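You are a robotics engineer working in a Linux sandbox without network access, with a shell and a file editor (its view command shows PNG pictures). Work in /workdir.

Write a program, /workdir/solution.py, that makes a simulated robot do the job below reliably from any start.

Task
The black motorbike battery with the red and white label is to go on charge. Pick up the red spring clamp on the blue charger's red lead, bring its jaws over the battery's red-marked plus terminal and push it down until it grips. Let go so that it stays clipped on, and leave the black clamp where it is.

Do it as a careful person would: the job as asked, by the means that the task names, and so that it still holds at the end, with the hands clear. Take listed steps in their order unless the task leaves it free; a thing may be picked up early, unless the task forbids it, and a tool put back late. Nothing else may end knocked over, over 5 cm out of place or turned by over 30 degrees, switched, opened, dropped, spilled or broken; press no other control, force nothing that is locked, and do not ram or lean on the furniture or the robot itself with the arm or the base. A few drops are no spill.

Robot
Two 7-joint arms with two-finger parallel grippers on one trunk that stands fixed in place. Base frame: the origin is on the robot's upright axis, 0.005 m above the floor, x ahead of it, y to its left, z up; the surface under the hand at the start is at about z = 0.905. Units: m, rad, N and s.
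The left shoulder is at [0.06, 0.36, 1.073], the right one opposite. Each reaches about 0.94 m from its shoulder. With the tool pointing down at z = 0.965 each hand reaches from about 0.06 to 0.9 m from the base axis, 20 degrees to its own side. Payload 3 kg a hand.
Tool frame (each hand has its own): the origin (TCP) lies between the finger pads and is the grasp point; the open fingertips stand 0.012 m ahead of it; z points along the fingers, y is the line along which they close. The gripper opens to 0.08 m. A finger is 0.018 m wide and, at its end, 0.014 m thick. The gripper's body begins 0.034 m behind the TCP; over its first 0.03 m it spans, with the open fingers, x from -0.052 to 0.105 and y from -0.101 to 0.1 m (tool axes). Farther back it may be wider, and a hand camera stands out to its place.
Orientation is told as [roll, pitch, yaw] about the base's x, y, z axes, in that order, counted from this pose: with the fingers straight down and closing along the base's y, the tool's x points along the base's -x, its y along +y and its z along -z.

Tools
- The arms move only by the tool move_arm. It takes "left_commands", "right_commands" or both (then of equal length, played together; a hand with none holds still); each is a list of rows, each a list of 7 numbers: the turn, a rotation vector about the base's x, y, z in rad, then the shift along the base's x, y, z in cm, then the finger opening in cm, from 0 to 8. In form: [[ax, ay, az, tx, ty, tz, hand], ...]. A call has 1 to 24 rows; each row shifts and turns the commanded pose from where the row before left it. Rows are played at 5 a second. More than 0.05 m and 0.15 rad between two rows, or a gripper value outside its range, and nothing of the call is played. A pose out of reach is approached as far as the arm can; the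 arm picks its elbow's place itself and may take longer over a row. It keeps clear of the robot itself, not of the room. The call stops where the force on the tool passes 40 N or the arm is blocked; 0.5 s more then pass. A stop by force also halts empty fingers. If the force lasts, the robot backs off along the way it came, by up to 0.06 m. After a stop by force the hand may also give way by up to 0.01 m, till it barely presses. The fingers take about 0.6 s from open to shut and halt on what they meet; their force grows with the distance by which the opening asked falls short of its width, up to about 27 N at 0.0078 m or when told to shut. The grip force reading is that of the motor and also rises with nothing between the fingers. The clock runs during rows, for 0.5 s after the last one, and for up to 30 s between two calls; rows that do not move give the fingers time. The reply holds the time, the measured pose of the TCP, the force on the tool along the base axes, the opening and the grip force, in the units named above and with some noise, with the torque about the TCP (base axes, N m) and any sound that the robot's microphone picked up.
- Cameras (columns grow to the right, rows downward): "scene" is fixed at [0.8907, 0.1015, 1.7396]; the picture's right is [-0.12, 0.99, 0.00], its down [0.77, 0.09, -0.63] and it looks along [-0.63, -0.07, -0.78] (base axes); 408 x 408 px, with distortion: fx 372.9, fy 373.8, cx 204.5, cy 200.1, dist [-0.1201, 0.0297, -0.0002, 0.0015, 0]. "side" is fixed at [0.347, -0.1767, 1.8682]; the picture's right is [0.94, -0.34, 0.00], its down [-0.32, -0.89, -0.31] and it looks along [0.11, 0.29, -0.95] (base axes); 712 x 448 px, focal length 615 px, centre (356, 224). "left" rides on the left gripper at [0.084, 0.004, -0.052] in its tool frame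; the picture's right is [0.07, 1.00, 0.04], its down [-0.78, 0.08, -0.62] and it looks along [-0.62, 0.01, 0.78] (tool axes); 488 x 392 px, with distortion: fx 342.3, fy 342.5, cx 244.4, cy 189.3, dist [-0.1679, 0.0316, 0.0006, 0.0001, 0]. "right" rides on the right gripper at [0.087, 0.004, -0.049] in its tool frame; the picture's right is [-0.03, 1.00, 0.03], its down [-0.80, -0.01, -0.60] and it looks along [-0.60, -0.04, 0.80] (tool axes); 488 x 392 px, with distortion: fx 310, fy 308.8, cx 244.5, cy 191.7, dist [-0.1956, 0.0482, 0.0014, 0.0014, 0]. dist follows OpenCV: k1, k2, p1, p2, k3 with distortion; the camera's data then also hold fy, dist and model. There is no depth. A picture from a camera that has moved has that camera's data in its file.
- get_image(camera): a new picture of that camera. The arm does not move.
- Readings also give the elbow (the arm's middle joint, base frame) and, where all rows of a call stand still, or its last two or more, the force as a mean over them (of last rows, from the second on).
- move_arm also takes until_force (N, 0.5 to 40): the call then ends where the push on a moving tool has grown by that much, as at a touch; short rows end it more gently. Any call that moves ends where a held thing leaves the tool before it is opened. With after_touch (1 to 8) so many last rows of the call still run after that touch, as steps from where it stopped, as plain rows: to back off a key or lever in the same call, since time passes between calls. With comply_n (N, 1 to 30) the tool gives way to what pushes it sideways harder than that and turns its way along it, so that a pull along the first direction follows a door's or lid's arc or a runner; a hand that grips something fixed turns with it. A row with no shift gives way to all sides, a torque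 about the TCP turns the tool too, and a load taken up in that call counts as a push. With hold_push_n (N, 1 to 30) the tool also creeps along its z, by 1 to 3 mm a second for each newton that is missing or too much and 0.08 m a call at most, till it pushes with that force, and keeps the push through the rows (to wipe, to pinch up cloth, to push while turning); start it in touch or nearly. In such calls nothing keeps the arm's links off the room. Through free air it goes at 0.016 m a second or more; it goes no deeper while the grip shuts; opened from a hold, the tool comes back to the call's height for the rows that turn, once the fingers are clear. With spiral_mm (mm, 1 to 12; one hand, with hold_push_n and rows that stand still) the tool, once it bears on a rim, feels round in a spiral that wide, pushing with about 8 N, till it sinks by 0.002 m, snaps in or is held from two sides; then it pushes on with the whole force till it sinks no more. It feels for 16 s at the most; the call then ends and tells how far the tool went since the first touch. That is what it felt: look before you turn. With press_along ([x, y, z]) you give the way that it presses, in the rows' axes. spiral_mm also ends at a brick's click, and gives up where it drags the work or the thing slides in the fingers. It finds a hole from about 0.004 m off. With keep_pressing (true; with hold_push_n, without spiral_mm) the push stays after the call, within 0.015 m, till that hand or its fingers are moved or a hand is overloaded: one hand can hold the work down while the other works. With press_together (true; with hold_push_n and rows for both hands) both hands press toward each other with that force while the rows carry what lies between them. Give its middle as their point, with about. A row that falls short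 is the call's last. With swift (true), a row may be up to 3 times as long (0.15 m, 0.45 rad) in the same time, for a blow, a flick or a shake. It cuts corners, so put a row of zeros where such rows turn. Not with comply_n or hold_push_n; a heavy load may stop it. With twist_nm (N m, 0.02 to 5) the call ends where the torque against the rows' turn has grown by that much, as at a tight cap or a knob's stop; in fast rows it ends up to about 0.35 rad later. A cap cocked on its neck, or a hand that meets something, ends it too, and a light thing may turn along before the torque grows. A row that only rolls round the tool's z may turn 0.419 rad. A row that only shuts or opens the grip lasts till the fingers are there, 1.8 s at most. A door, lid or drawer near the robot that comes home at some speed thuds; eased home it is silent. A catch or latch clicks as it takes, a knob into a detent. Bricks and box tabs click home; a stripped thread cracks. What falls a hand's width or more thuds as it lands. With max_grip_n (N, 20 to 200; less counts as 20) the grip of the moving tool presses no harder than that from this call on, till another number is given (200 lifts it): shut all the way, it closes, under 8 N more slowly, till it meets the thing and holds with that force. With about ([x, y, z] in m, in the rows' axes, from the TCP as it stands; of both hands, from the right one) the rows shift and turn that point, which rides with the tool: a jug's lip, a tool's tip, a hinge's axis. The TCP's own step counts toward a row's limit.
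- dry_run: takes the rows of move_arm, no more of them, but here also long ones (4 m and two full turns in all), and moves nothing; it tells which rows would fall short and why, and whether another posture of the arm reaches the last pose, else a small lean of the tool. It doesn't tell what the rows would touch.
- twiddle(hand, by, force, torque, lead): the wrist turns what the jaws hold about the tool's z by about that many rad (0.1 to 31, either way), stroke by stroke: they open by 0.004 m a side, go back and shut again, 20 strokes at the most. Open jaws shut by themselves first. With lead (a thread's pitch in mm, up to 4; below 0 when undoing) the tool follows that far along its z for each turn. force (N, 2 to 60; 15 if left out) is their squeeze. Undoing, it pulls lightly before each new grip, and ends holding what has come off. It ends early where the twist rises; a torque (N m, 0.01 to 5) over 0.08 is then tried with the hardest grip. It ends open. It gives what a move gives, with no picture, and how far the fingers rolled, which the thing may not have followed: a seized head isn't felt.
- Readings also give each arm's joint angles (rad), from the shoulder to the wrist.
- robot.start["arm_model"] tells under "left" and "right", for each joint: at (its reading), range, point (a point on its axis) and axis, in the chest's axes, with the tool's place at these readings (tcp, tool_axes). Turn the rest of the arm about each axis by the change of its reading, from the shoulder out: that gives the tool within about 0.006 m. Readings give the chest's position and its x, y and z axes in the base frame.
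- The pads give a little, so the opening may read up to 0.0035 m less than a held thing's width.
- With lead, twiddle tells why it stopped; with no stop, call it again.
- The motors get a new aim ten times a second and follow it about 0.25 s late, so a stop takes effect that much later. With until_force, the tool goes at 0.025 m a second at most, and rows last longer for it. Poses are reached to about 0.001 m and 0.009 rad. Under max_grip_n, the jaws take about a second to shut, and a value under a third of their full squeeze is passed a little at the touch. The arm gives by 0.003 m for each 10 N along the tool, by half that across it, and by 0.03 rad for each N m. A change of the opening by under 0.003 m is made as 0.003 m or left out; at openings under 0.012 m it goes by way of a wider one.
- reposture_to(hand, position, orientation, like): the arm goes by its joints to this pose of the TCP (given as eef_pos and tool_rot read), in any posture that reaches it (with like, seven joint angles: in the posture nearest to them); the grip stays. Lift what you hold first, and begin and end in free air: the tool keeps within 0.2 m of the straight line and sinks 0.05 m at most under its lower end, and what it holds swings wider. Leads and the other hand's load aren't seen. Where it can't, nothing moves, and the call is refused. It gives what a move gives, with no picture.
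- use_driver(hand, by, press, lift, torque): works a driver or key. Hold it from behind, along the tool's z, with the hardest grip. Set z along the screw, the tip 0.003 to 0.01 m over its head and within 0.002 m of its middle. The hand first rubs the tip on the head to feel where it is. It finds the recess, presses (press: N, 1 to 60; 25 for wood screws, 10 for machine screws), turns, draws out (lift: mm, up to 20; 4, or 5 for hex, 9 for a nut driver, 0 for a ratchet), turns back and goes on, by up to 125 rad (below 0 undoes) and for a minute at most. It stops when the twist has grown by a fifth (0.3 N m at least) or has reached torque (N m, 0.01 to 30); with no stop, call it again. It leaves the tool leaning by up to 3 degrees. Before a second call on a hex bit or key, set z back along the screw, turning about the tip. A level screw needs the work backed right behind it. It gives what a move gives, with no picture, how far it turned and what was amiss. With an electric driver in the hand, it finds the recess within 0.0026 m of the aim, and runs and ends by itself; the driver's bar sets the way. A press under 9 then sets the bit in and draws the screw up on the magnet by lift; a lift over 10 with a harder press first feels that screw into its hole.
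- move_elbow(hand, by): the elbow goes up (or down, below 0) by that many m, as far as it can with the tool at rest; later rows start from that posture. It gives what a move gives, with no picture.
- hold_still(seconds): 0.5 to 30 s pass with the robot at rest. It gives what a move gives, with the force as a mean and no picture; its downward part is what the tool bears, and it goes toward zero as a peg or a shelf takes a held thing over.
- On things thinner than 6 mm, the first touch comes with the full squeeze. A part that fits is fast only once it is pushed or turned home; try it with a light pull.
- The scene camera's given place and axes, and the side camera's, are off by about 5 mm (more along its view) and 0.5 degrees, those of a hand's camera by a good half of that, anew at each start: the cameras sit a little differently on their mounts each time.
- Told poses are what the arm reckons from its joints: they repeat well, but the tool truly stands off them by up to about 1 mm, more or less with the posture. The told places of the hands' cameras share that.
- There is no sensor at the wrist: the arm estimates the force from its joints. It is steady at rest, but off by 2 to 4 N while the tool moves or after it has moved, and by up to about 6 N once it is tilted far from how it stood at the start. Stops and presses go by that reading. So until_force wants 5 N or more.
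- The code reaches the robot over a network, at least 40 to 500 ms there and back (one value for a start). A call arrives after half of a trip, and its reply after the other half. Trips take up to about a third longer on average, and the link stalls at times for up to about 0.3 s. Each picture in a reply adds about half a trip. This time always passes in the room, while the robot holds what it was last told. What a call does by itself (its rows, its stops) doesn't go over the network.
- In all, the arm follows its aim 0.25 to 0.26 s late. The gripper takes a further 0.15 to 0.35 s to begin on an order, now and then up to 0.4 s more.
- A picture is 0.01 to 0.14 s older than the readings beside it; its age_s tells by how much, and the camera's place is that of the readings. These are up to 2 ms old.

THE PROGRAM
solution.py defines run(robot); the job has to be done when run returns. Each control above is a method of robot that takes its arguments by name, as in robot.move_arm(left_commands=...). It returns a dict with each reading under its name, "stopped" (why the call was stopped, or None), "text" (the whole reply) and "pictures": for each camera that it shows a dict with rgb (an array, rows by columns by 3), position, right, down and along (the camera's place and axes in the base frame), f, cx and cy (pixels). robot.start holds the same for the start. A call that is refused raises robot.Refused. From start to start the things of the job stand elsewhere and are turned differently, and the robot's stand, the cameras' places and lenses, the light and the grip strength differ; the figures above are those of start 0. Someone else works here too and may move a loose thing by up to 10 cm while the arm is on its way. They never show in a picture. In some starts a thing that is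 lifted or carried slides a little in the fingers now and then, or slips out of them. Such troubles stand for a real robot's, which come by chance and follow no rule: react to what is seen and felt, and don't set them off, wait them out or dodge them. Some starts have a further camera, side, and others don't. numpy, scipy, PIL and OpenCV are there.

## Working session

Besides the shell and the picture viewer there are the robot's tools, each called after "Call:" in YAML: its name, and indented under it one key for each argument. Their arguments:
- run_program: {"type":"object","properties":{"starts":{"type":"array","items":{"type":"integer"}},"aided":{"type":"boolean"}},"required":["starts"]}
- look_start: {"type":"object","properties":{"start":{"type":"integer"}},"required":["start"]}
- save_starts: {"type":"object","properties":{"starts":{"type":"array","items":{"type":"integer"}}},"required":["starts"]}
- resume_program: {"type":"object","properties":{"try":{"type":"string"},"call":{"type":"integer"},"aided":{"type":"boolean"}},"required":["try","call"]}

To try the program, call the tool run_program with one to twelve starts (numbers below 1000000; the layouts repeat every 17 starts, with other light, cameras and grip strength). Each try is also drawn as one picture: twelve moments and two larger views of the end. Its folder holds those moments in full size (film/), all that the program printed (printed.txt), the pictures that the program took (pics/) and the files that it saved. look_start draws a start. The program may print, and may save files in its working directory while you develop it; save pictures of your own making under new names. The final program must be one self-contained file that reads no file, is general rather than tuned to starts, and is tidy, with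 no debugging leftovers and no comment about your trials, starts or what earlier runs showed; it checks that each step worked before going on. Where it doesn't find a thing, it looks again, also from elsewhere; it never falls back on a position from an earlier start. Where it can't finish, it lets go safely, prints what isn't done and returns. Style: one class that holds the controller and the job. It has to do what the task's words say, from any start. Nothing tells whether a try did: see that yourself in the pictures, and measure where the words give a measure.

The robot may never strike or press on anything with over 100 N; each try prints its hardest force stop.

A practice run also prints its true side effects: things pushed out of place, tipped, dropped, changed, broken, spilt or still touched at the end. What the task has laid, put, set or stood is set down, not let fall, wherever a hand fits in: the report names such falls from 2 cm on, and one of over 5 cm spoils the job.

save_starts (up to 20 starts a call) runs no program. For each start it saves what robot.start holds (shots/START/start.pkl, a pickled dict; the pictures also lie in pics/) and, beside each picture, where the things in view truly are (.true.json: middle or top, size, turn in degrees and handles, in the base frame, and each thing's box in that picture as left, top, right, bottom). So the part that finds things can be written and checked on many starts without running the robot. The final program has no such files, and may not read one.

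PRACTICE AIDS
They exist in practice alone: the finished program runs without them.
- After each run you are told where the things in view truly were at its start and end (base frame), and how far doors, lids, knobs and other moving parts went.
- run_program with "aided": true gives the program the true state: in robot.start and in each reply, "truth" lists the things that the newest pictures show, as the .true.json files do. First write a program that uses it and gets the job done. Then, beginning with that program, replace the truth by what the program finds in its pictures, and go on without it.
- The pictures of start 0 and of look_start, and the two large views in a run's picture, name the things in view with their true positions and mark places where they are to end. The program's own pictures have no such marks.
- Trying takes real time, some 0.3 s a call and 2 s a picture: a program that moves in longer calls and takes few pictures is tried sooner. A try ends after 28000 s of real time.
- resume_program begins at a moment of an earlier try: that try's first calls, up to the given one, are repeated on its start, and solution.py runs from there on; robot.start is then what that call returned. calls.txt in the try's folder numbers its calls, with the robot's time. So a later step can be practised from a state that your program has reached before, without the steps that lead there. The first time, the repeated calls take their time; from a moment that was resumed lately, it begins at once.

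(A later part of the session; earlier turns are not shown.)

Call:
run_program:
  starts: [107,108,109,110,112,113,114,115,116,117,118]

```text
start 107: the program ran to its end; ended at 95 s after 53 calls; force stops 0; side effects: none; picture: runs/026_start107/film.png
truly, at the start (base frame, m): motorbike battery middle [0.455, 0.086, 0.963], turned 151.0 degrees; battery pack middle [0.585, -0.255, 0.93], turned -84.0 degrees; tail light bulb middle [0.482, 0.289, 0.925], turned -143.0 degrees; battery pack middle [0.595, -0.165, 0.93], turned -94.0 degrees; black charging clamp middle [0.607, 0.2, 0.934], turned -90.0 degrees; used spark plug middle [0.558, 0.425, 0.95], turned -90.0 degrees; red charging clamp middle [0.606, -0.07, 0.934], turned -90.0 degrees; spark test button middle [0.64, 0.38, 0.937], slid to -0.0 (shut 0.0, open 0.005); fuse middle [0.583, 0.26, 0.904], turned -101.0 degrees; new spark plug middle [0.558, 0.465, 0.95], turned -90.0 degrees; spark plug stand middle [0.558, 0.445, 0.92], turned -90.0 degrees; tester switch middle [0.8, -0.196, 0.972], turned to -0.0 degrees (shut 0.0, open 50.0); sooty spark plug middle [0.558, 0.505, 0.95], turned -90.0 degrees; battery charger switch middle [0.809, -0.041, 0.994], turned to -0.0 degrees (shut 0.0, open 50.0); plug blast button middle [0.641, 0.51, 0.941], slid to -0.0 (shut 0.0, open 0.005)
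truly, at the end (base frame, m): motorbike battery middle [0.454, 0.086, 0.963], turned 151.0 degrees; red charging clamp middle [0.406, 0.113, 1.058], turned -91.0 degrees; tail light bulb middle [0.482, 0.289, 0.925], turned -143.0 degrees; sooty spark plug middle [0.558, 0.505, 0.95], turned -90.0 degrees; black charging clamp middle [0.607, 0.2, 0.934], turned -90.0 degrees; red charging lead middle [0.656, 0.027, 0.945]; new spark plug middle [0.558, 0.465, 0.95], turned -90.0 degrees; used spark plug middle [0.558, 0.425, 0.95], turned -90.0 degrees; fuse middle [0.583, 0.26, 0.904], turned -101.0 degrees; spark plug stand middle [0.558, 0.445, 0.92], turned -90.0 degrees; socket middle [0.389, 0.786, 0.916], turned -90.0 degrees; plug blast button middle [0.641, 0.51, 0.941], slid to -0.0 (shut 0.0, open 0.005); battery pack middle [0.595, -0.165, 0.93], turned -94.0 degrees
truly, parts that move: spark test button slides from 0 (shut) to 5 (open) mm: -0 at the start, -0 to -0 on the way, -0 at the end; tester switch turns from 0 (shut) to 50 (open) degrees: -0 at the start, -0 to -0 on the way, -0 at the end; battery charger switch turns from 0 (shut) to 50 (open) degrees: -0 at the start, -0 to -0 on the way, -0 at the end; plug blast button slides from 0 (shut) to 5 (open) mm: -0 at the start, -0 to -0 on the way, -0 at the end; charger voltage dial turns from 0 (shut) to 60 (open) degrees: 0 at the start, 0 to 0 on the way, 0 at the end; socket drawer slides from 0 (shut) to 416 (open) mm: 0 at the start, 0 to 0 on the way, 0 at the end; spanner drawer slides from 0 (shut) to 416 (open) mm: 0 at the start, 0 to 0 on the way, 0 at the end
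The red clamp is clipped to the plus terminal.

start 108: the program ran to its end; ended at 99 s after 57 calls; force stops 0; side effects: none; picture: runs/026_start108/film.png
truly, at the start (base frame, m): motorbike battery middle [0.683, 0.027, 0.97], turned 133.0 degrees; battery pack middle [0.632, -0.214, 0.937], turned -95.0 degrees; battery pack middle [0.593, -0.326, 0.937], turned -106.0 degrees; red charging clamp middle [0.643, -0.12, 0.94], turned -91.0 degrees; tail light bulb middle [0.553, 0.177, 0.931], turned -149.0 degrees; tester switch middle [0.836, -0.247, 0.978], turned to -0.0 degrees (shut 0.0, open 50.0); black charging clamp middle [0.646, 0.15, 0.94], turned -91.0 degrees; used spark plug middle [0.598, 0.376, 0.956], turned -91.0 degrees; fuse middle [0.591, 0.245, 0.91], turned -122.0 degrees; battery charger switch middle [0.847, -0.092, 1.0], turned to -0.0 degrees (shut 0.0, open 50.0); spark test button middle [0.68, 0.33, 0.944], slid to -0.0 (shut 0.0, open 0.005); new spark plug middle [0.598, 0.416, 0.956], turned -91.0 degrees; red charging lead middle [0.793, -0.108, 0.911]; spark plug stand middle [0.598, 0.396, 0.927], turned -91.0 degrees; sooty spark plug middle [0.599, 0.456, 0.956], turned -91.0 degrees; tool pack charger middle [0.749, -0.486, 0.939], turned -91.0 degrees
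truly, at the end (base frame, m): motorbike battery middle [0.683, 0.027, 0.97], turned 133.0 degrees; red charging clamp middle [0.646, 0.067, 1.065], turned -1.0 degrees; black charging clamp middle [0.646, 0.15, 0.94], turned -91.0 degrees; red charging lead middle [0.778, 0.001, 0.967]; tail light bulb middle [0.553, 0.177, 0.931], turned -149.0 degrees; battery charger switch middle [0.847, -0.092, 1.0], turned to -0.0 degrees (shut 0.0, open 50.0); charger voltage dial middle [0.848, -0.017, 0.968], turned to 0.0 degrees (shut 0.0, open 60.0); fuse middle [0.591, 0.245, 0.91], turned -122.0 degrees; black charging lead middle [0.796, 0.117, 0.911]; battery pack middle [0.632, -0.214, 0.937], turned -95.0 degrees; socket middle [0.432, 0.738, 0.923], turned -91.0 degrees; battery charger middle [0.915, -0.007, 1.004], turned -91.0 degrees; sooty spark plug middle [0.599, 0.456, 0.956], turned -91.0 degrees; spark test button middle [0.68, 0.33, 0.944], slid to -0.0 (shut 0.0, open 0.005); open parts bin middle [1.011, -0.046, 1.223], turned -92.0 degrees; new spark plug middle [0.598, 0.416, 0.956], turned -91.0 degrees
truly, parts that move: tester switch turns from 0 (shut) to 50 (open) degrees: -0 at the start, -0 to -0 on the way, -0 at the end; battery charger switch turns from 0 (shut) to 50 (open) degrees: -0 at the start, -0 to -0 on the way, -0 at the end; spark test button slides from 0 (shut) to 5 (open) mm: -0 at the start, -0 to -0 on the way, -0 at the end; charger voltage dial turns from 0 (shut) to 60 (open) degrees: 0 at the start, 0 to 0 on the way, 0 at the end; 5 a fuses drawer slides from 0 (shut) to 112 (open) mm: 0 at the start, 0 to 0 on the way, 0 at the end; jets drawer slides from 0 (shut) to 112 (open) mm: 0 at the start, 0 to 0 on the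 way, 0 at the end; spanner drawer slides from 0 (shut) to 416 (open) mm: 0 at the start, 0 to 0 on the way, 0 at the end
The red clamp is clipped to the plus terminal.

start 109: the program ran to its end; ended at 97 s after 57 calls; force stops 0; side effects: none; picture: runs/026_start109/film.png
truly, at the start (base frame, m): motorbike battery middle [0.401, 0.073, 0.962], turned -169.0 degrees; black charging clamp middle [0.575, 0.201, 0.933], turned -87.0 degrees; tail light bulb middle [0.444, 0.282, 0.924], turned -94.0 degrees; tester switch middle [0.786, -0.185, 0.971], turned to -0.0 degrees (shut 0.0, open 50.0); fuse middle [0.551, 0.3, 0.903], turned -131.0 degrees; battery pack middle [0.58, -0.164, 0.929], turned -92.0 degrees; battery pack middle [0.574, -0.254, 0.929], turned -82.0 degrees; spark test button middle [0.599, 0.382, 0.936], slid to -0.0 (shut 0.0, open 0.005); used spark plug middle [0.515, 0.424, 0.949], turned -88.0 degrees; battery charger switch middle [0.788, -0.03, 0.993], turned to -0.0 degrees (shut 0.0, open 50.0); red charging clamp middle [0.586, -0.069, 0.933], turned -88.0 degrees; new spark plug middle [0.513, 0.464, 0.949], turned -88.0 degrees; spark plug stand middle [0.514, 0.444, 0.919], turned -88.0 degrees; ring terminal middle [0.95, 0.008, 1.198], turned -67.0 degrees; sooty spark plug middle [0.511, 0.504, 0.949], turned -88.0 degrees; red charging lead middle [0.735, -0.049, 0.904]
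truly, at the end (base frame, m): motorbike battery middle [0.401, 0.073, 0.962], turned -169.0 degrees; red charging clamp middle [0.347, 0.062, 1.057], turned -88.0 degrees; sooty spark plug middle [0.511, 0.504, 0.949], turned -88.0 degrees; new spark plug middle [0.513, 0.464, 0.949], turned -88.0 degrees; used spark plug middle [0.515, 0.424, 0.949], turned -88.0 degrees; red charging lead middle [0.617, 0.011, 0.948]; plug blast button middle [0.593, 0.512, 0.94], slid to -0.0 (shut 0.0, open 0.005); spark plug stand middle [0.514, 0.444, 0.919], turned -88.0 degrees; tail light bulb middle [0.444, 0.282, 0.924], turned -94.0 degrees; socket middle [0.329, 0.776, 0.915], turned -88.0 degrees; black charging clamp middle [0.575, 0.201, 0.933], turned -87.0 degrees; battery pack middle [0.58, -0.164, 0.929], turned -92.0 degrees; spark test button middle [0.599, 0.382, 0.936], slid to -0.0 (shut 0.0, open 0.005)
truly, parts that move: tester switch turns from 0 (shut) to 50 (open) degrees: -0 at the start, -0 to -0 on the way, -0 at the end; spark test button slides from 0 (shut) to 5 (open) mm: -0 at the start, -0 to -0 on the way, -0 at the end; battery charger switch turns from 0 (shut) to 50 (open) degrees: -0 at the start, -0 to -0 on the way, -0 at the end; plug blast button slides from 0 (shut) to 5 (open) mm: -0 at the start, -0 to -0 on the way, -0 at the end; charger voltage dial turns from 0 (shut) to 60 (open) degrees: 0 at the start, 0 to 0 on the way, 0 at the end; spanner drawer slides from 0 (shut) to 416 (open) mm: 0 at the start, 0 to 0 on the way, 0 at the end
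The red clamp is clipped to the plus terminal.

start 110: the program ran to its end; ended at 101 s after 53 calls; force stops 0; side effects: none; picture: runs/026_start110/film.png
truly, at the start (base frame, m): motorbike battery middle [0.499, 0.114, 0.972], turned -99.0 degrees; tail light bulb middle [0.557, 0.238, 0.933], turned -116.0 degrees; used spark plug middle [0.575, 0.415, 0.958], turned -84.0 degrees; new spark plug middle [0.571, 0.455, 0.958], turned -84.0 degrees; fuse middle [0.595, 0.212, 0.912], turned -106.0 degrees; black charging clamp middle [0.647, 0.196, 0.942], turned -84.0 degrees; spark plug stand middle [0.573, 0.435, 0.929], turned -84.0 degrees; spark test button middle [0.661, 0.379, 0.946], slid to -0.0 (shut 0.0, open 0.005); sooty spark plug middle [0.567, 0.495, 0.958], turned -84.0 degrees; red charging clamp middle [0.673, -0.072, 0.942], turned -84.0 degrees; battery pack middle [0.673, -0.168, 0.939], turned -88.0 degrees; plug blast button middle [0.649, 0.508, 0.95], slid to -0.0 (shut 0.0, open 0.005); battery pack middle [0.672, -0.258, 0.939], turned -78.0 degrees
truly, at the end (base frame, m): motorbike battery middle [0.499, 0.114, 0.972], turned -99.0 degrees; red charging clamp middle [0.491, 0.059, 1.067], turned -85.0 degrees; tail light bulb middle [0.557, 0.238, 0.933], turned -116.0 degrees; black charging clamp middle [0.647, 0.196, 0.942], turned -84.0 degrees; sooty spark plug middle [0.567, 0.495, 0.958], turned -84.0 degrees; red charging lead middle [0.729, 0.017, 0.954]; fuse middle [0.595, 0.212, 0.912], turned -106.0 degrees; new spark plug middle [0.571, 0.455, 0.958], turned -84.0 degrees; socket middle [0.37, 0.757, 0.925], turned -84.0 degrees; battery pack middle [0.673, -0.168, 0.939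], turned -88.0 degrees; used spark plug middle [0.575, 0.415, 0.958], turned -84.0 degrees; plug blast button middle [0.649, 0.508, 0.95], slid to -0.0 (shut 0.0, open 0.005); spark plug stand middle [0.573, 0.435, 0.929], turned -84.0 degrees; soldering iron middle [0.606, 0.809, 0.949], turned -84.0 degrees; battery pack middle [0.672, -0.258, 0.939], turned -78.0 degrees
truly, parts that move: spark test button slides from 0 (shut) to 5 (open) mm: -0 at the start, -0 to -0 on the way, -0 at the end; plug blast button slides from 0 (shut) to 5 (open) mm: -0 at the start, -0 to -0 on the way, -0 at the end; socket drawer slides from 0 (shut) to 416 (open) mm: 0 at the start, 0 to 0 on the way, 0 at the end; charger voltage dial turns from 0 (shut) to 60 (open) degrees: 0 at the start, 0 to 0 on the way, 0 at the end; battery charger switch turns from 0 (shut) to 50 (open) degrees: -0 at the start, -0 to -0 on the way, -0 at the end; tester switch turns from 0 (shut) to 50 (open) degrees: -0 at the start, -0 to -0 on the way, -0 at the end; spanner drawer slides from 0 (shut) to 416 (open) mm: 0 at the start, 0 to 0 on the way, 0 at the end
The red clamp is clipped to the plus terminal.

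start 112: the program ran to its end; ended at 80 s after 52 calls; force stops 0; side effects: none; picture: runs/026_start112/film.png
truly, at the start (base frame, m): motorbike battery middle [0.414, 0.134, 0.972], turned -40.0 degrees; used spark plug middle [0.57, 0.429, 0.959], turned -87.0 degrees; new spark plug middle [0.568, 0.469, 0.959], turned -87.0 degrees; spark test button middle [0.654, 0.388, 0.946], slid to -0.0 (shut 0.0, open 0.005); red charging clamp middle [0.644, -0.063, 0.943], turned -87.0 degrees; tail light bulb middle [0.577, 0.254, 0.934], turned -76.0 degrees; sooty spark plug middle [0.566, 0.509, 0.959], turned -87.0 degrees; spark plug stand middle [0.569, 0.449, 0.929], turned -87.0 degrees; battery pack middle [0.639, -0.159, 0.939], turned -91.0 degrees; black charging clamp middle [0.631, 0.206, 0.943], turned -87.0 degrees; plug blast button middle [0.648, 0.518, 0.95], slid to -0.0 (shut 0.0, open 0.005); fuse middle [0.627, 0.304, 0.913], turned -68.0 degrees; battery pack middle [0.633, -0.249, 0.939], turned -81.0 degrees
truly, at the end (base frame, m): motorbike battery middle [0.414, 0.134, 0.972], turned -40.0 degrees; red charging clamp middle [0.456, 0.098, 1.067], turned -88.0 degrees; tail light bulb middle [0.577, 0.254, 0.934], turned -76.0 degrees; black charging clamp middle [0.631, 0.206, 0.943], turned -87.0 degrees; sooty spark plug middle [0.566, 0.509, 0.959], turned -87.0 degrees; red charging lead middle [0.699, 0.033, 0.954]; new spark plug middle [0.568, 0.469, 0.959], turned -87.0 degrees; used spark plug middle [0.57, 0.429, 0.959], turned -87.0 degrees; socket middle [0.383, 0.78, 0.925], turned -87.0 degrees; battery pack middle [0.639, -0.159, 0.939], turned -91.0 degrees; spark plug stand middle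 [0.569, 0.449, 0.929], turned -87.0 degrees; plug blast button middle [0.648, 0.518, 0.95], slid to -0.0 (shut 0.0, open 0.005); fuse middle [0.627, 0.304, 0.913], turned -68.0 degrees
truly, parts that move: spark test button slides from 0 (shut) to 5 (open) mm: -0 at the start, -0 to -0 on the way, -0 at the end; plug blast button slides from 0 (shut) to 5 (open) mm: -0 at the start, -0 to -0 on the way, -0 at the end; socket drawer slides from 0 (shut) to 416 (open) mm: 0 at the start, 0 to 0 on the way, 0 at the end; battery charger switch turns from 0 (shut) to 50 (open) degrees: -0 at the start, -0 to -0 on the way, -0 at the end; tester switch turns from 0 (shut) to 50 (open) degrees: -0 at the start, -0 to -0 on the way, -0 at the end; charger voltage dial turns from 0 (shut) to 60 (open) degrees: 0 at the start, 0 to 0 on the way, 0 at the end; spanner drawer slides from 0 (shut) to 416 (open) mm: 0 at the start, 0 to 0 on the way, 0 at the end
The red clamp is clipped to the plus terminal.

start 113: the program ran to its end; ended at 125 s after 83 calls; force stops 0; side effects: none; picture: runs/026_start113/film.png
truly, at the start (base frame, m): motorbike battery middle [0.55, 0.022, 0.981], turned 101.0 degrees; battery pack middle [0.67, -0.318, 0.948], turned -36.0 degrees; battery pack middle [0.725, -0.187, 0.948], turned -88.0 degrees; tail light bulb middle [0.586, 0.239, 0.943], turned -123.0 degrees; used spark plug middle [0.623, 0.396, 0.968], turned -84.0 degrees; red charging clamp middle [0.725, -0.091, 0.952], turned -84.0 degrees; black charging clamp middle [0.697, 0.177, 0.952], turned -84.0 degrees; fuse middle [0.639, 0.259, 0.922], turned -42.0 degrees; spark test button middle [0.71, 0.359, 0.955], slid to -0.0 (shut 0.0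, open 0.005); new spark plug middle [0.619, 0.435, 0.968], turned -84.0 degrees; spark plug stand middle [0.621, 0.415, 0.938], turned -84.0 degrees; sooty spark plug middle [0.615, 0.475, 0.968], turned -84.0 degrees; plug blast button middle [0.697, 0.489, 0.959], slid to -0.0 (shut 0.0, open 0.005); tester switch middle [0.932, -0.195, 0.99], turned to -0.0 degrees (shut 0.0, open 50.0); battery charger switch middle [0.924, -0.04, 1.012], turned to -0.0 degrees (shut 0.0, open 50.0)
truly, at the end (base frame, m): motorbike battery middle [0.55, 0.022, 0.981], turned 101.0 degrees; red charging clamp middle [0.54, 0.076, 1.076], turned -84.0 degrees; tail light bulb middle [0.586, 0.239, 0.943], turned -123.0 degrees; black charging clamp middle [0.697, 0.177, 0.952], turned -84.0 degrees; socket middle [0.417, 0.736, 0.934], turned -84.0 degrees; red charging lead middle [0.781, 0.015, 0.963]; fuse middle [0.639, 0.259, 0.922], turned -42.0 degrees; sooty spark plug middle [0.615, 0.475, 0.968], turned -84.0 degrees; new spark plug middle [0.619, 0.435, 0.968], turned -84.0 degrees; battery pack middle [0.725, -0.187, 0.948], turned -88.0 degrees; used spark plug middle [0.623, 0.396, 0.968], turned -84.0 degrees; spark plug stand middle [0.621, 0.415, 0.938], turned -84.0 degrees; plug blast button middle [0.697, 0.489, 0.959], slid to -0.0 (shut 0.0, open 0.005); soldering iron middle [0.652, 0.79, 0.958], turned -84.0 degrees
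truly, parts that move: spark test button slides from 0 (shut) to 5 (open) mm: -0 at the start, -0 to -0 on the way, -0 at the end; plug blast button slides from 0 (shut) to 5 (open) mm: -0 at the start, -0 to -0 on the way, -0 at the end; tester switch turns from 0 (shut) to 50 (open) degrees: -0 at the start, -0 to -0 on the way, -0 at the end; battery charger switch turns from 0 (shut) to 50 (open) degrees: -0 at the start, -0 to -0 on the way, -0 at the end; charger voltage dial turns from 0 (shut) to 60 (open) degrees: 0 at the start, 0 to 0 on the way, 0 at the end; socket drawer slides from 0 (shut) to 416 (open) mm: 0 at the start, 0 to 0 on the way, 0 at the end; spanner drawer slides from 0 (shut) to 416 (open) mm: 0 at the start, 0 to 0 on the way, 0 at the end
Setback: the jaws did not come to rest on the plus post
The red clamp is clipped to the plus terminal.

start 114: the program ran to its end; ended at 91 s after 53 calls; force stops 0; side effects: none; picture: runs/026_start114/film.png
truly, at the start (base frame, m): motorbike battery middle [0.415, 0.022, 0.98], turned 58.0 degrees; tail light bulb middle [0.51, 0.26, 0.941], turned -71.0 degrees; black charging clamp middle [0.609, 0.168, 0.95], turned -91.0 degrees; used spark plug middle [0.566, 0.394, 0.966], turned -92.0 degrees; spark test button middle [0.647, 0.347, 0.954], slid to -0.0 (shut 0.0, open 0.005); fuse middle [0.571, 0.258, 0.92], turned -40.0 degrees; new spark plug middle [0.567, 0.434, 0.966], turned -92.0 degrees; battery pack middle [0.56, -0.308, 0.947], turned -85.0 degrees; battery pack middle [0.589, -0.197, 0.947], turned -96.0 degrees; spark plug stand middle [0.566, 0.414, 0.937], turned -92.0 degrees; sooty spark plug middle [0.568, 0.474, 0.966], turned -92.0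 degrees; red charging clamp middle [0.602, -0.102, 0.95], turned -92.0 degrees; plug blast button middle [0.65, 0.477, 0.958], slid to -0.0 (shut 0.0, open 0.005); black charging lead middle [0.759, 0.132, 0.922]; tester switch middle [0.793, -0.232, 0.988], turned to -0.0 degrees (shut 0.0, open 50.0)
truly, at the end (base frame, m): motorbike battery middle [0.415, 0.022, 0.98], turned 58.0 degrees; red charging clamp middle [0.444, 0.069, 1.075], turned -92.0 degrees; black charging clamp middle [0.609, 0.168, 0.95], turned -91.0 degrees; red charging lead middle [0.673, -0.013, 0.962]; tail light bulb middle [0.51, 0.26, 0.941], turned -71.0 degrees; sooty spark plug middle [0.568, 0.474, 0.966], turned -92.0 degrees; new spark plug middle [0.567, 0.434, 0.966], turned -92.0 degrees; socket middle [0.405, 0.759, 0.933], turned -92.0 degrees; battery pack middle [0.589, -0.197, 0.947], turned -96.0 degrees; used spark plug middle [0.566, 0.394, 0.966], turned -92.0 degrees; fuse middle [0.571, 0.258, 0.92], turned -40.0 degrees; spark plug stand middle [0.566, 0.414, 0.937], turned -92.0 degrees; plug blast button middle [0.65, 0.477, 0.958], slid to -0.0 (shut 0.0, open 0.005); soldering iron middle [0.646, 0.781, 0.957], turned -92.0 degrees
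truly, parts that move: spark test button slides from 0 (shut) to 5 (open) mm: -0 at the start, -0 to -0 on the way, -0 at the end; plug blast button slides from 0 (shut) to 5 (open) mm: -0 at the start, -0 to -0 on the way, -0 at the end; tester switch turns from 0 (shut) to 50 (open) degrees: -0 at the start, -0 to -0 on the way, -0 at the end; battery charger switch turns from 0 (shut) to 50 (open) degrees: -0 at the start, -0 to -0 on the way, -0 at the end; charger voltage dial turns from 0 (shut) to 60 (open) degrees: 0 at the start, 0 to 0 on the way, 0 at the end; socket drawer slides from 0 (shut) to 416 (open) mm: 0 at the start, 0 to 0 on the way, 0 at the end; spanner drawer slides from 0 (shut) to 416 (open) mm: 0 at the start, 0 to 0 on the way, 0 at the end
The red clamp is clipped to the plus terminal.

start 115: the program ran to its end; ended at 88 s after 52 calls; force stops 0; side effects: none; picture: runs/026_start115/film.png
truly, at the start (base frame, m): motorbike battery middle [0.442, -0.002, 0.982], turned 118.0 degrees; black charging clamp middle [0.645, 0.209, 0.952], turned -89.0 degrees; tail light bulb middle [0.585, 0.274, 0.943], turned -89.0 degrees; spark test button middle [0.676, 0.39, 0.956], slid to -0.0 (shut 0.0, open 0.005); fuse middle [0.579, 0.22, 0.922], turned -45.0 degrees; battery pack middle [0.598, -0.257, 0.949], turned -89.0 degrees; used spark plug middle [0.593, 0.434, 0.968], turned -89.0 degrees; black charging lead middle [0.796, 0.179, 0.924]; new spark plug middle [0.593, 0.474, 0.968], turned -89.0 degrees; battery pack middle [0.639, -0.156, 0.949], turned -93.0 degrees; spark plug stand middle [0.593, 0.454, 0.939], turned -89.0 degrees; sooty spark plug middle [0.592, 0.514, 0.968], turned -89.0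 degrees; plug blast button middle [0.675, 0.52, 0.96], slid to -0.0 (shut 0.0, open 0.005); charger voltage dial middle [0.851, 0.046, 0.98], turned to 0.0 degrees (shut 0.0, open 60.0); tool pack charger middle [0.761, -0.424, 0.951], turned -89.0 degrees; red charging clamp middle [0.648, -0.061, 0.952], turned -90.0 degrees
truly, at the end (base frame, m): motorbike battery middle [0.442, -0.002, 0.982], turned 118.0 degrees; red charging clamp middle [0.416, 0.047, 1.077], turned -90.0 degrees; sooty spark plug middle [0.592, 0.514, 0.968], turned -89.0 degrees; new spark plug middle [0.593, 0.474, 0.968], turned -89.0 degrees; red charging lead middle [0.68, -0.001, 0.964]; used spark plug middle [0.593, 0.434, 0.968], turned -89.0 degrees; socket middle [0.42, 0.792, 0.935], turned -89.0 degrees; battery pack middle [0.639, -0.156, 0.949], turned -93.0 degrees; spark plug stand middle [0.593, 0.454, 0.939], turned -89.0 degrees; fuse middle [0.579, 0.22, 0.922], turned -45.0 degrees; plug blast button middle [0.675, 0.52, 0.96], slid to -0.0 (shut 0.0, open 0.005); black charging clamp middle [0.645, 0.209, 0.952], turned -89.0 degrees; battery pack middle [0.598, -0.257, 0.949], turned -89.0 degrees; tail light bulb middle [0.585, 0.274, 0.943], turned -89.0 degrees
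truly, parts that move: spark test button slides from 0 (shut) to 5 (open) mm: -0 at the start, -0 to -0 on the way, -0 at the end; plug blast button slides from 0 (shut) to 5 (open) mm: -0 at the start, -0 to -0 on the way, -0 at the end; charger voltage dial turns from 0 (shut) to 60 (open) degrees: 0 at the start, 0 to 0 on the way, 0 at the end; tester switch turns from 0 (shut) to 50 (open) degrees: -0 at the start, -0 to -0 on the way, -0 at the end; 5 a fuses drawer slides from 0 (shut) to 112 (open) mm: 0 at the start, 0 to 0 on the way, 0 at the end; battery charger switch turns from 0 (shut) to 50 (open) degrees: -0 at the start, -0 to -0 on the way, -0 at the end; spanner drawer slides from 0 (shut) to 416 (open) mm: 0 at the start, 0 to 0 on the way, 0 at the end; socket drawer slides from 0 (shut) to 416 (open) mm: 0 at the start, 0 to 0 on the way, 0 at the end
The red clamp is clipped to the plus terminal.

start 116: the program ran to its end; ended at 88 s after 57 calls; force stops 0; side effects: none; picture: runs/026_start116/film.png
truly, at the start (base frame, m): motorbike battery middle [0.675, 0.095, 0.97], turned -72.0 degrees; tail light bulb middle [0.739, 0.197, 0.931], turned -64.0 degrees; used spark plug middle [0.771, 0.414, 0.956], turned -95.0 degrees; new spark plug middle [0.775, 0.454, 0.956], turned -95.0 degrees; spark plug stand middle [0.773, 0.434, 0.927], turned -95.0 degrees; fuse middle [0.788, 0.266, 0.91], turned -51.0 degrees; sooty spark plug middle [0.778, 0.494, 0.956], turned -95.0 degrees; black charging clamp middle [0.8, 0.185, 0.94], turned -95.0 degrees; spark test button middle [0.849, 0.362, 0.944], slid to -0.0 (shut 0.0, open 0.005)
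truly, at the end (base frame, m): motorbike battery middle [0.675, 0.095, 0.97], turned -72.0 degrees; red charging clamp middle [0.692, 0.043, 1.065], turned -96.0 degrees; tail light bulb middle [0.739, 0.197, 0.931], turned -64.0 degrees; battery pack middle [0.757, -0.177, 0.937], turned -99.0 degrees; red charging lead middle [0.884, -0.023, 0.952]; black charging clamp middle [0.8, 0.185, 0.94], turned -95.0 degrees; battery charger switch middle [0.981, -0.072, 1.001], turned to -0.0 degrees (shut 0.0, open 50.0); battery pack middle [0.701, -0.291, 0.937], turned -77.0 degrees; fuse middle [0.788, 0.266, 0.91], turned -51.0 degrees; charger voltage dial middle [0.988, 0.003, 0.968], turned to 0.0 degrees (shut 0.0, open 60.0)
truly, parts that move: spark test button slides from 0 (shut) to 5 (open) mm: -0 at the start, -0 to -0 on the way, -0 at the end; charger voltage dial turns from 0 (shut) to 60 (open) degrees: 0 at the start, 0 to 0 on the way, 0 at the end; battery charger switch turns from 0 (shut) to 50 (open) degrees: -0 at the start, -0 to -0 on the way, -0 at the end; socket drawer slides from 0 (shut) to 416 (open) mm: 0 at the start, 0 to 0 on the way, 0 at the end; tester switch turns from 0 (shut) to 50 (open) degrees: -0 at the start, -0 to -0 on the way, -0 at the end
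The red clamp is clipped to the plus terminal.

start 117: the program ran to its end; ended at 93 s after 53 calls; force stops 0; side effects: none; picture: runs/026_start117/film.png
truly, at the start (base frame, m): motorbike battery middle [0.405, 0.066, 0.971], turned 0.0 degrees; spark test button middle [0.622, 0.389, 0.945], slid to -0.0 (shut 0.0, open 0.005); used spark plug middle [0.536, 0.425, 0.957], turned -84.0 degrees; tail light bulb middle [0.541, 0.265, 0.932], turned -84.0 degrees; battery pack middle [0.632, -0.248, 0.938], turned -78.0 degrees; new spark plug middle [0.532, 0.465, 0.957], turned -84.0 degrees; black charging clamp middle [0.608, 0.206, 0.941], turned -84.0 degrees; fuse middle [0.605, 0.298, 0.911], turned -32.0 degrees; spark plug stand middle [0.534, 0.445, 0.928], turned -84.0 degrees; battery pack middle [0.633, -0.158, 0.938], turned -88.0 degrees; sooty spark plug middle [0.528, 0.505, 0.957], turned -84.0 degrees; plug blast button middle [0.61, 0.518, 0.949], slid to -0.0 (shut 0.0, open 0.005); red charging clamp middle [0.634, -0.062, 0.941], turned -84.0 degrees; black charging lead middle [0.76, 0.189, 0.913]; tester switch middle [0.84, -0.168, 0.979], turned to -0.0 degrees (shut 0.0, open 50.0); tool pack charger middle [0.779, -0.415, 0.94], turned -84.0 degrees
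truly, at the end (base frame, m): motorbike battery middle [0.405, 0.066, 0.971], turned 0.0 degrees; red charging clamp middle [0.46, 0.067, 1.066], turned -85.0 degrees; sooty spark plug middle [0.528, 0.505, 0.957], turned -84.0 degrees; new spark plug middle [0.532, 0.465, 0.957], turned -84.0 degrees; black charging clamp middle [0.608, 0.206, 0.941], turned -84.0 degrees; red charging lead middle [0.694, 0.026, 0.952]; tail light bulb middle [0.541, 0.265, 0.932], turned -84.0 degrees; used spark plug middle [0.536, 0.425, 0.957], turned -84.0 degrees; battery pack middle [0.633, -0.158, 0.938], turned -88.0 degrees; plug blast button middle [0.61, 0.518, 0.949], slid to -0.0 (shut 0.0, open 0.005); spark plug stand middle [0.534, 0.445, 0.928], turned -84.0 degrees; socket middle [0.331, 0.767, 0.924], turned -84.0 degrees; battery pack middle [0.632, -0.248, 0.938], turned -78.0 degrees; spark test button middle [0.622, 0.389, 0.945], slid to -0.0 (shut 0.0, open 0.005); fuse middle [0.605, 0.298, 0.911], turned -32.0 degrees
truly, parts that move: spark test button slides from 0 (shut) to 5 (open) mm: -0 at the start, -0 to -0 on the way, -0 at the end; plug blast button slides from 0 (shut) to 5 (open) mm: -0 at the start, -0 to -0 on the way, -0 at the end; tester switch turns from 0 (shut) to 50 (open) degrees: -0 at the start, -0 to -0 on the way, -0 at the end; battery charger switch turns from 0 (shut) to 50 (open) degrees: -0 at the start, -0 to -0 on the way, -0 at the end; socket drawer slides from 0 (shut) to 416 (open) mm: 0 at the start, 0 to 0 on the way, 0 at the end; charger voltage dial turns from 0 (shut) to 60 (open) degrees: 0 at the start, 0 to 0 on the way, 0 at the end; spanner drawer slides from 0 (shut) to 416 (open) mm: 0 at the start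, 0 to 0 on the way, 0 at the end
The red clamp is clipped to the plus terminal.

start 118: the program ran to its end; ended at 82 s after 53 calls; force stops 0; side effects: none; picture: runs/026_start118/film.png
truly, at the start (base frame, m): motorbike battery middle [0.533, 0.16, 0.973], turned -97.0 degrees; tail light bulb middle [0.581, 0.276, 0.934], turned -80.0 degrees; black charging clamp middle [0.63, 0.221, 0.943], turned -89.0 degrees; fuse middle [0.614, 0.318, 0.913], turned -71.0 degrees; used spark plug middle [0.577, 0.445, 0.959], turned -89.0 degrees; spark test button middle [0.66, 0.401, 0.947], slid to -0.0 (shut 0.0, open 0.005); new spark plug middle [0.576, 0.485, 0.959], turned -89.0 degrees; spark plug stand middle [0.576, 0.465, 0.93], turned -89.0 degrees; red charging clamp middle [0.634, -0.049, 0.943], turned -89.0 degrees; battery pack middle [0.625, -0.144, 0.94], turned -93.0 degrees; sooty spark plug middle [0.576, 0.525, 0.959], turned -89.0 degrees; battery pack middle [0.633, -0.238, 0.94], turned -88.0 degrees; plug blast button middle [0.658, 0.531, 0.951], slid to -0.0 (shut 0.0, open 0.005); black charging lead middle [0.781, 0.191, 0.914]; socket drawer middle [0.452, 0.298, 0.776], slid to 0.0 (shut 0.0, open 0.416)
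truly, at the end (base frame, m): motorbike battery middle [0.533, 0.16, 0.973], turned -97.0 degrees; red charging clamp middle [0.526, 0.105, 1.068], turned -90.0 degrees; black charging clamp middle [0.63, 0.221, 0.943], turned -89.0 degrees; red charging lead middle [0.73, 0.04, 0.954]; tail light bulb middle [0.581, 0.276, 0.934], turned -80.0 degrees; battery pack middle [0.625, -0.144, 0.94], turned -93.0 degrees; sooty spark plug middle [0.576, 0.525, 0.959], turned -89.0 degrees; new spark plug middle [0.576, 0.485, 0.959], turned -89.0 degrees; used spark plug middle [0.577, 0.445, 0.959], turned -89.0 degrees; spark plug stand middle [0.576, 0.465, 0.93], turned -89.0 degrees; socket middle [0.402, 0.802, 0.926], turned -89.0 degrees; fuse middle [0.614, 0.318, 0.913], turned -71.0 degrees; plug blast button middle [0.658, 0.531, 0.951], slid to -0.0 (shut 0.0, open 0.005); battery charger switch middle [0.837, -0.016, 1.004], turned to -0.0 degrees (shut 0.0, open 50.0); charger voltage dial middle [0.836, 0.059, 0.971], turned to 0.0 degrees (shut 0.0, open 60.0); battery pack middle [0.633, -0.238, 0.94], turned -88.0 degrees
truly, parts that move: spark test button slides from 0 (shut) to 5 (open) mm: -0 at the start, -0 to -0 on the way, -0 at the end; plug blast button slides from 0 (shut) to 5 (open) mm: -0 at the start, -0 to -0 on the way, -0 at the end; socket drawer slides from 0 (shut) to 416 (open) mm: 0 at the start, 0 to 0 on the way, 0 at the end; charger voltage dial turns from 0 (shut) to 60 (open) degrees: 0 at the start, 0 to 0 on the way, 0 at the end; battery charger switch turns from 0 (shut) to 50 (open) degrees: -0 at the start, -0 to -0 on the way, -0 at the end; tester switch turns from 0 (shut) to 50 (open) degrees: -0 at the start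, -0 to -0 on the way, -0 at the end; spanner drawer slides from 0 (shut) to 416 (open) mm: 0 at the start, 0 to 0 on the way, 0 at the end
The red clamp is clipped to the plus terminal.
```

```bash
cd /workdir; cat > dev/terse.sh <<'E'
#!/bin/bash
for d in "$@"; do echo -n "${d##*/}: "; grep -E "grasps" $d/out.txt | tail -1 | sed 's/ |.*//; s/.*s) //' | tr '\n' ' '; grep -c "descend" $d/out.txt | tr '\n' ' ';  grep measure_grip $d/out.txt | tail -1 | sed 's/.*pitch/pitch/; s/TRUE.*//' | tr '\n' ' '; grep -oE "heard [a-z].*" $d/out.txt | tr '\n' ' '; grep check_from $d/out.txt | sed 's/.*s) //'; grep -E "Setback|Trace" $d/out.txt | uniq -c; done
E
chmod +x dev/terse.sh; dev/terse.sh runs/026_*
```

```text
026_start107: right 0.1 w32 h45 p0.00 yaw1.6 5 pitch 0.4 q 0.98 miss [-0.31  0.36  1.34] tilt 0.2 heard snap 20.0 q 0.96
026_start108: right 0.8 w32 h45 p0.15 yaw1.5 7 pitch -7.5 q 0.10 miss [0.52 0.48 1.58] tilt 0.5 heard snap 20.0 q 0.94
026_start109: right 0.1 w32 h45 p0.00 yaw1.6 7 pitch -0.1 q 0.98 miss [-0.22 -0.9   1.39] tilt 0.2 heard snap 20.0 q 0.98
026_start110: right 0.4 w32 h45 p0.15 yaw1.7 5 pitch -8.2 q 0.97 miss [ 0.29 -0.4   1.45] tilt 0.6 heard snap 20.0 q 0.94
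026_start112: right 0.1 w32 h45 p0.00 yaw1.6 5 pitch -0.0 q 0.98 miss [ 0.58 -0.28  2.13] tilt 0.0 heard snap 20.0 q 0.97
026_start113: right 0.8 w32 h45 p-0.15 yaw1.7 15 pitch 15.1 q 0.84 miss [ 0.23 -0.87  2.27] tilt 0.1 heard snap 20.0 q 0.97
      1 Setback: the jaws did not come to rest on the plus post
026_start114: right 0.1 w32 h45 p0.00 yaw1.5 5 pitch 0.1 q 0.98 miss [-0.32  0.21  1.25] tilt 0.1 heard snap 20.0 q 0.99
026_start115: right 0.1 w32 h45 p0.00 yaw1.6 5 pitch 0.4 q 0.97 miss [ 0.14 -0.69  2.04] tilt 1.0 heard snap 20.0 q 0.96
026_start116: right 4.1 w22 h54 p-0.30 yaw-0.1 7 pitch 18.2 q 0.90 miss [-0.55 -0.03  3.2 ] tilt 0.9 heard snap 20.0 q 0.81
026_start117: right 0.4 w32 h45 p0.15 yaw1.7 5 pitch -8.2 q 0.92 miss [-0.26 -0.17  1.14] tilt 0.7 heard snap 20.0 q 0.95
026_start118: right 0.1 w32 h45 p0.00 yaw1.6 5 pitch 6.3 q 0.95 miss [ 0.07 -0.52  2.01] tilt 1.6 heard snap 20.0 q 0.95
```

```bash
cd /workdir; sed -n '/plan_press/,$p' runs/026_start113/out.txt | grep -v STOP | cut -c1-170; echo; for s in 108 109 116; do sed -n '/plan_press/,$p' runs/026_start$s/out.txt | grep -v STOP | cut -c1-150; echo; done
```

```text
t=73.6 plan_press (0.0s) yaw 1.67 lean [ 0.15  0.01 -0.  ] stretch 0.583
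t=78.6 measure_grip (0.0s) foot [ 7.65  0.01 42.54] pitch 8.8 q 0.91 miss [-12.99 -39.84  37.76] tilt 0.2
t=78.6 measure_battery (0.1s) [ 550.25   22.27 1029.7 ] yaw 101.1
t=82.0 descend (0.0s) False F [0.8, 1.0, 0.5] off [ 0.71 -0.17 -1.91]
t=83.6 descend (0.0s) True F [1.4, 0.5, 2.7] off [ 0.81  0.03 12.59]
t=83.6 measure_grip (0.0s) foot [ 9.18  0.26 42.78] pitch 10.6 q 0.88 miss [ 0.81 -1.45  2.12] tilt 1.8
t=86.9 descend (0.0s) False F [1.4, 0.9, 1.5] off [ 0.89 -1.17 -1.04]
t=89.0 descend (0.0s) True F [0.6, 2.6, 1.7] off [ 0.89 -0.97 11.56]
t=89.0 measure_grip (0.0s) foot [ 9.21  0.18 42.55] pitch 10.6 q 0.89 miss [ 0.17 -1.16  1.78] tilt 0.2
t=92.2 descend (0.0s) False F [1.4, 0.7, 1.5] off [ 0.53 -1.3   0.58]
t=94.1 descend (0.0s) True F [0.1, -0.5, 2.0] off [ 1.23 -1.1  12.48]
t=94.1 measure_grip (0.0s) foot [10.41  0.1  42.47] pitch 12.5 q 0.85 miss [ 0.57 -1.34  2.34] tilt 2.1
t=97.3 descend (0.0s) False F [0.0, 0.3, 1.6] off [ 1.4  -1.    0.08]
t=99.1 descend (0.0s) True F [0.9, -0.1, 2.5] off [ 1.5  -0.7  12.68]
t=99.1 measure_grip (0.0s) foot [12.58 -0.16 42.68] pitch 15.2 q 0.87 miss [ 0.68 -1.47  2.  ] tilt 2.7
Setback: the jaws did not come to rest on the plus post
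t=100.5 plan_press (0.0s) yaw 1.67 lean [ 0.26  0.04 -0.  ] stretch 0.571
t=105.7 measure_grip (0.0s) foot [12.59 -0.52 42.55] pitch 15.2 q 0.87 miss [-10.61 -50.24  40.63] tilt 0.2
t=105.7 measure_battery (0.1s) [ 550.45   22.3  1029.44] yaw 101.1
t=109.9 descend (0.0s) False F [1.5, 0.9, 1.4] off [ 0.87 -1.28 -0.2 ]
t=112.0 descend (0.0s) True F [1.0, -0.1, 2.1] off [ 0.57 -1.08 12.3 ]
t=112.0 measure_grip (0.0s) foot [12.83 -0.47 42.57] pitch 15.3 q 0.85 miss [ 0.66 -1.35  2.22] tilt 0.1
t=115.2 descend (0.0s) False F [1.6, 0.9, 0.2] off [ 0.89 -1.96 -0.58]
t=116.7 descend (0.0s) True F [2.4, 0.2, 1.7] off [ 0.69 -2.06 12.02]
t=116.7 measure_grip (0.0s) foot [12.62 -0.65 42.37] pitch 15.1 q 0.84 miss [ 0.23 -0.87  2.27] tilt 0.1
t=119.2 descend (0.0s) True F [1.4, -2.1, -0.1] off [ 0.89 -2.26 43.8 ]
t=119.2 press_home (0.0s) 
t=120.5 set_fingers (0.0s) (0.053899999999999997,) gap 0.0539 F 0.1
t=124.4 check_from_afar (0.1s) q 0.97
The red clamp is clipped to the plus terminal.

t=71.5 plan_press (0.0s) yaw 3.12 lean [-0.01 -0.15  0.  ] stretch 0.647
t=77.8 measure_grip (0.0s) foot [-7.12 -0.32 47.31] pitch -8.1 q 0.89 miss [-15.8  -62.67  36.51] tilt 0.3
t=77.8 measure_battery (0.1s) [ 683.35   26.67 1018.12] yaw 132.6
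t=81.9 descend (0.0s) False F [-0.7, -0.7, 0.6] off [-2.08 -0.02  2.44]
t=84.3 descend (0.0s) True F [1.4, -3.1, 2.1] off [-2.68 -0.12 11.84]
t=84.3 measure_grip (0.0s) foot [-6.79 -0.57 47.58] pitch -7.8 q 0.81 miss [-2.36  0.1   1.62] tilt 0.2
t=87.9 descend (0.0s) False F [-0.3, -1.5, 0.2] off [-2.58  0.19 -0.28]
t=89.9 descend (0.0s) True F [-0.1, 0.4, 2.8] off [-2.48  0.19 11.82]
t=89.9 measure_grip (0.8s) foot [-6.74 -0.75 47.83] pitch -7.5 q 0.10 miss [0.52 0.48 1.58] tilt 0.5
t=93.5 descend (0.0s) True F [0.8, 0.2, -0.1] off [-2.98  0.39 43.5 ]
t=93.5 press_home (0.0s) 
t=94.8 set_fingers (0.0s) (0.0538,) gap 0.054 F 0.0
t=98.3 check_from_afar (0.1s) q 0.94
The red clamp is clipped to the plus terminal.

t=73.2 plan_press (0.0s) yaw 1.61 lean [-0.01  0.01  0.  ] stretch 0.472
t=78.9 measure_grip (0.0s) foot [-0.68  0.92 45.62] pitch -0.2 q 0.93 miss [19.71 41.88 39.99] tilt 0.1
t=78.9 measure_battery (0.1s) [ 400.3    73.11 1011.44] yaw -168.5
t=82.5 descend (0.0s) False F [0.9, 1.3, -0.2] off [-1.13 -0.78 -0.06]
t=84.2 descend (0.0s) True F [-0.7, 0.2, 1.0] off [-0.53 -0.28 11.74]
t=84.2 measure_grip (0.0s) foot [-0.13  0.98 45.92] pitch -0.1 q 0.98 miss [-0.52 -0.88  1.45] tilt 0.2
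t=87.6 descend (0.0s) False F [-1.5, 0.8, 1.2] off [-1.03 -1.48 -0.75]
t=89.3 descend (0.0s) True F [-0.2, 1.2, 2.0] off [-0.33 -1.28 11.55]
t=89.3 measure_grip (0.0s) foot [-0.27  1.38 46.08] pitch -0.1 q 0.98 miss [-0.22 -0.9   1.39] tilt 0.2
t=91.7 descend (0.0s) True F [-5.8, -0.6, 0.3] off [-0.93 -1.08 43.4 ]
t=91.7 press_home (0.0s) 
t=93.0 set_fingers (0.0s) (0.053899999999999997,) gap 0.054 F 0.1
t=96.3 check_from_afar (0.1s) q 0.98
The red clamp is clipped to the plus terminal.

t=64.5 plan_press (0.0s) yaw -0.10 lean [-0.02 -0.29  0.  ] stretch 0.647
t=69.5 measure_grip (0.0s) foot [16.35 -0.05 49.73] pitch 16.8 q 0.95 miss [-10.59  78.34  47.22] tilt 6.6
t=69.5 measure_battery (0.1s) [ 674.79   94.69 1019.14] yaw -71.5
t=73.3 descend (0.0s) False F [0.4, -1.2, 1.2] off [-0.73 -0.25 -0.47]
t=75.1 descend (0.0s) True F [0.2, -1.4, 2.2] off [-1.13 -0.15 13.43]
t=75.1 measure_grip (0.0s) foot [16.95  0.77 50.29] pitch 17.2 q 0.92 miss [-1.35  0.49  2.72] tilt 0.7
t=78.5 descend (0.0s) False F [0.0, -0.6, 0.3] off [-1.01 -0.93 -0.6 ]
t=80.5 descend (0.0s) True F [0.0, -0.6, 1.9] off [-1.11 -0.23 12.9 ]
t=80.5 measure_grip (0.0s) foot [17.42  0.63 49.82] pitch 18.2 q 0.90 miss [-0.55 -0.03  3.2 ] tilt 0.9
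t=83.3 descend (0.0s) True F [-4.3, -0.7, 0.8] off [-2.41  0.37 43.1 ]
t=83.3 press_home (0.0s) 
t=84.9 set_fingers (0.0s) (0.044,) gap 0.0439 F 0.1
t=88.0 check_from_afar (0.1s) q 0.81
The red clamp is clipped to the plus terminal.
```

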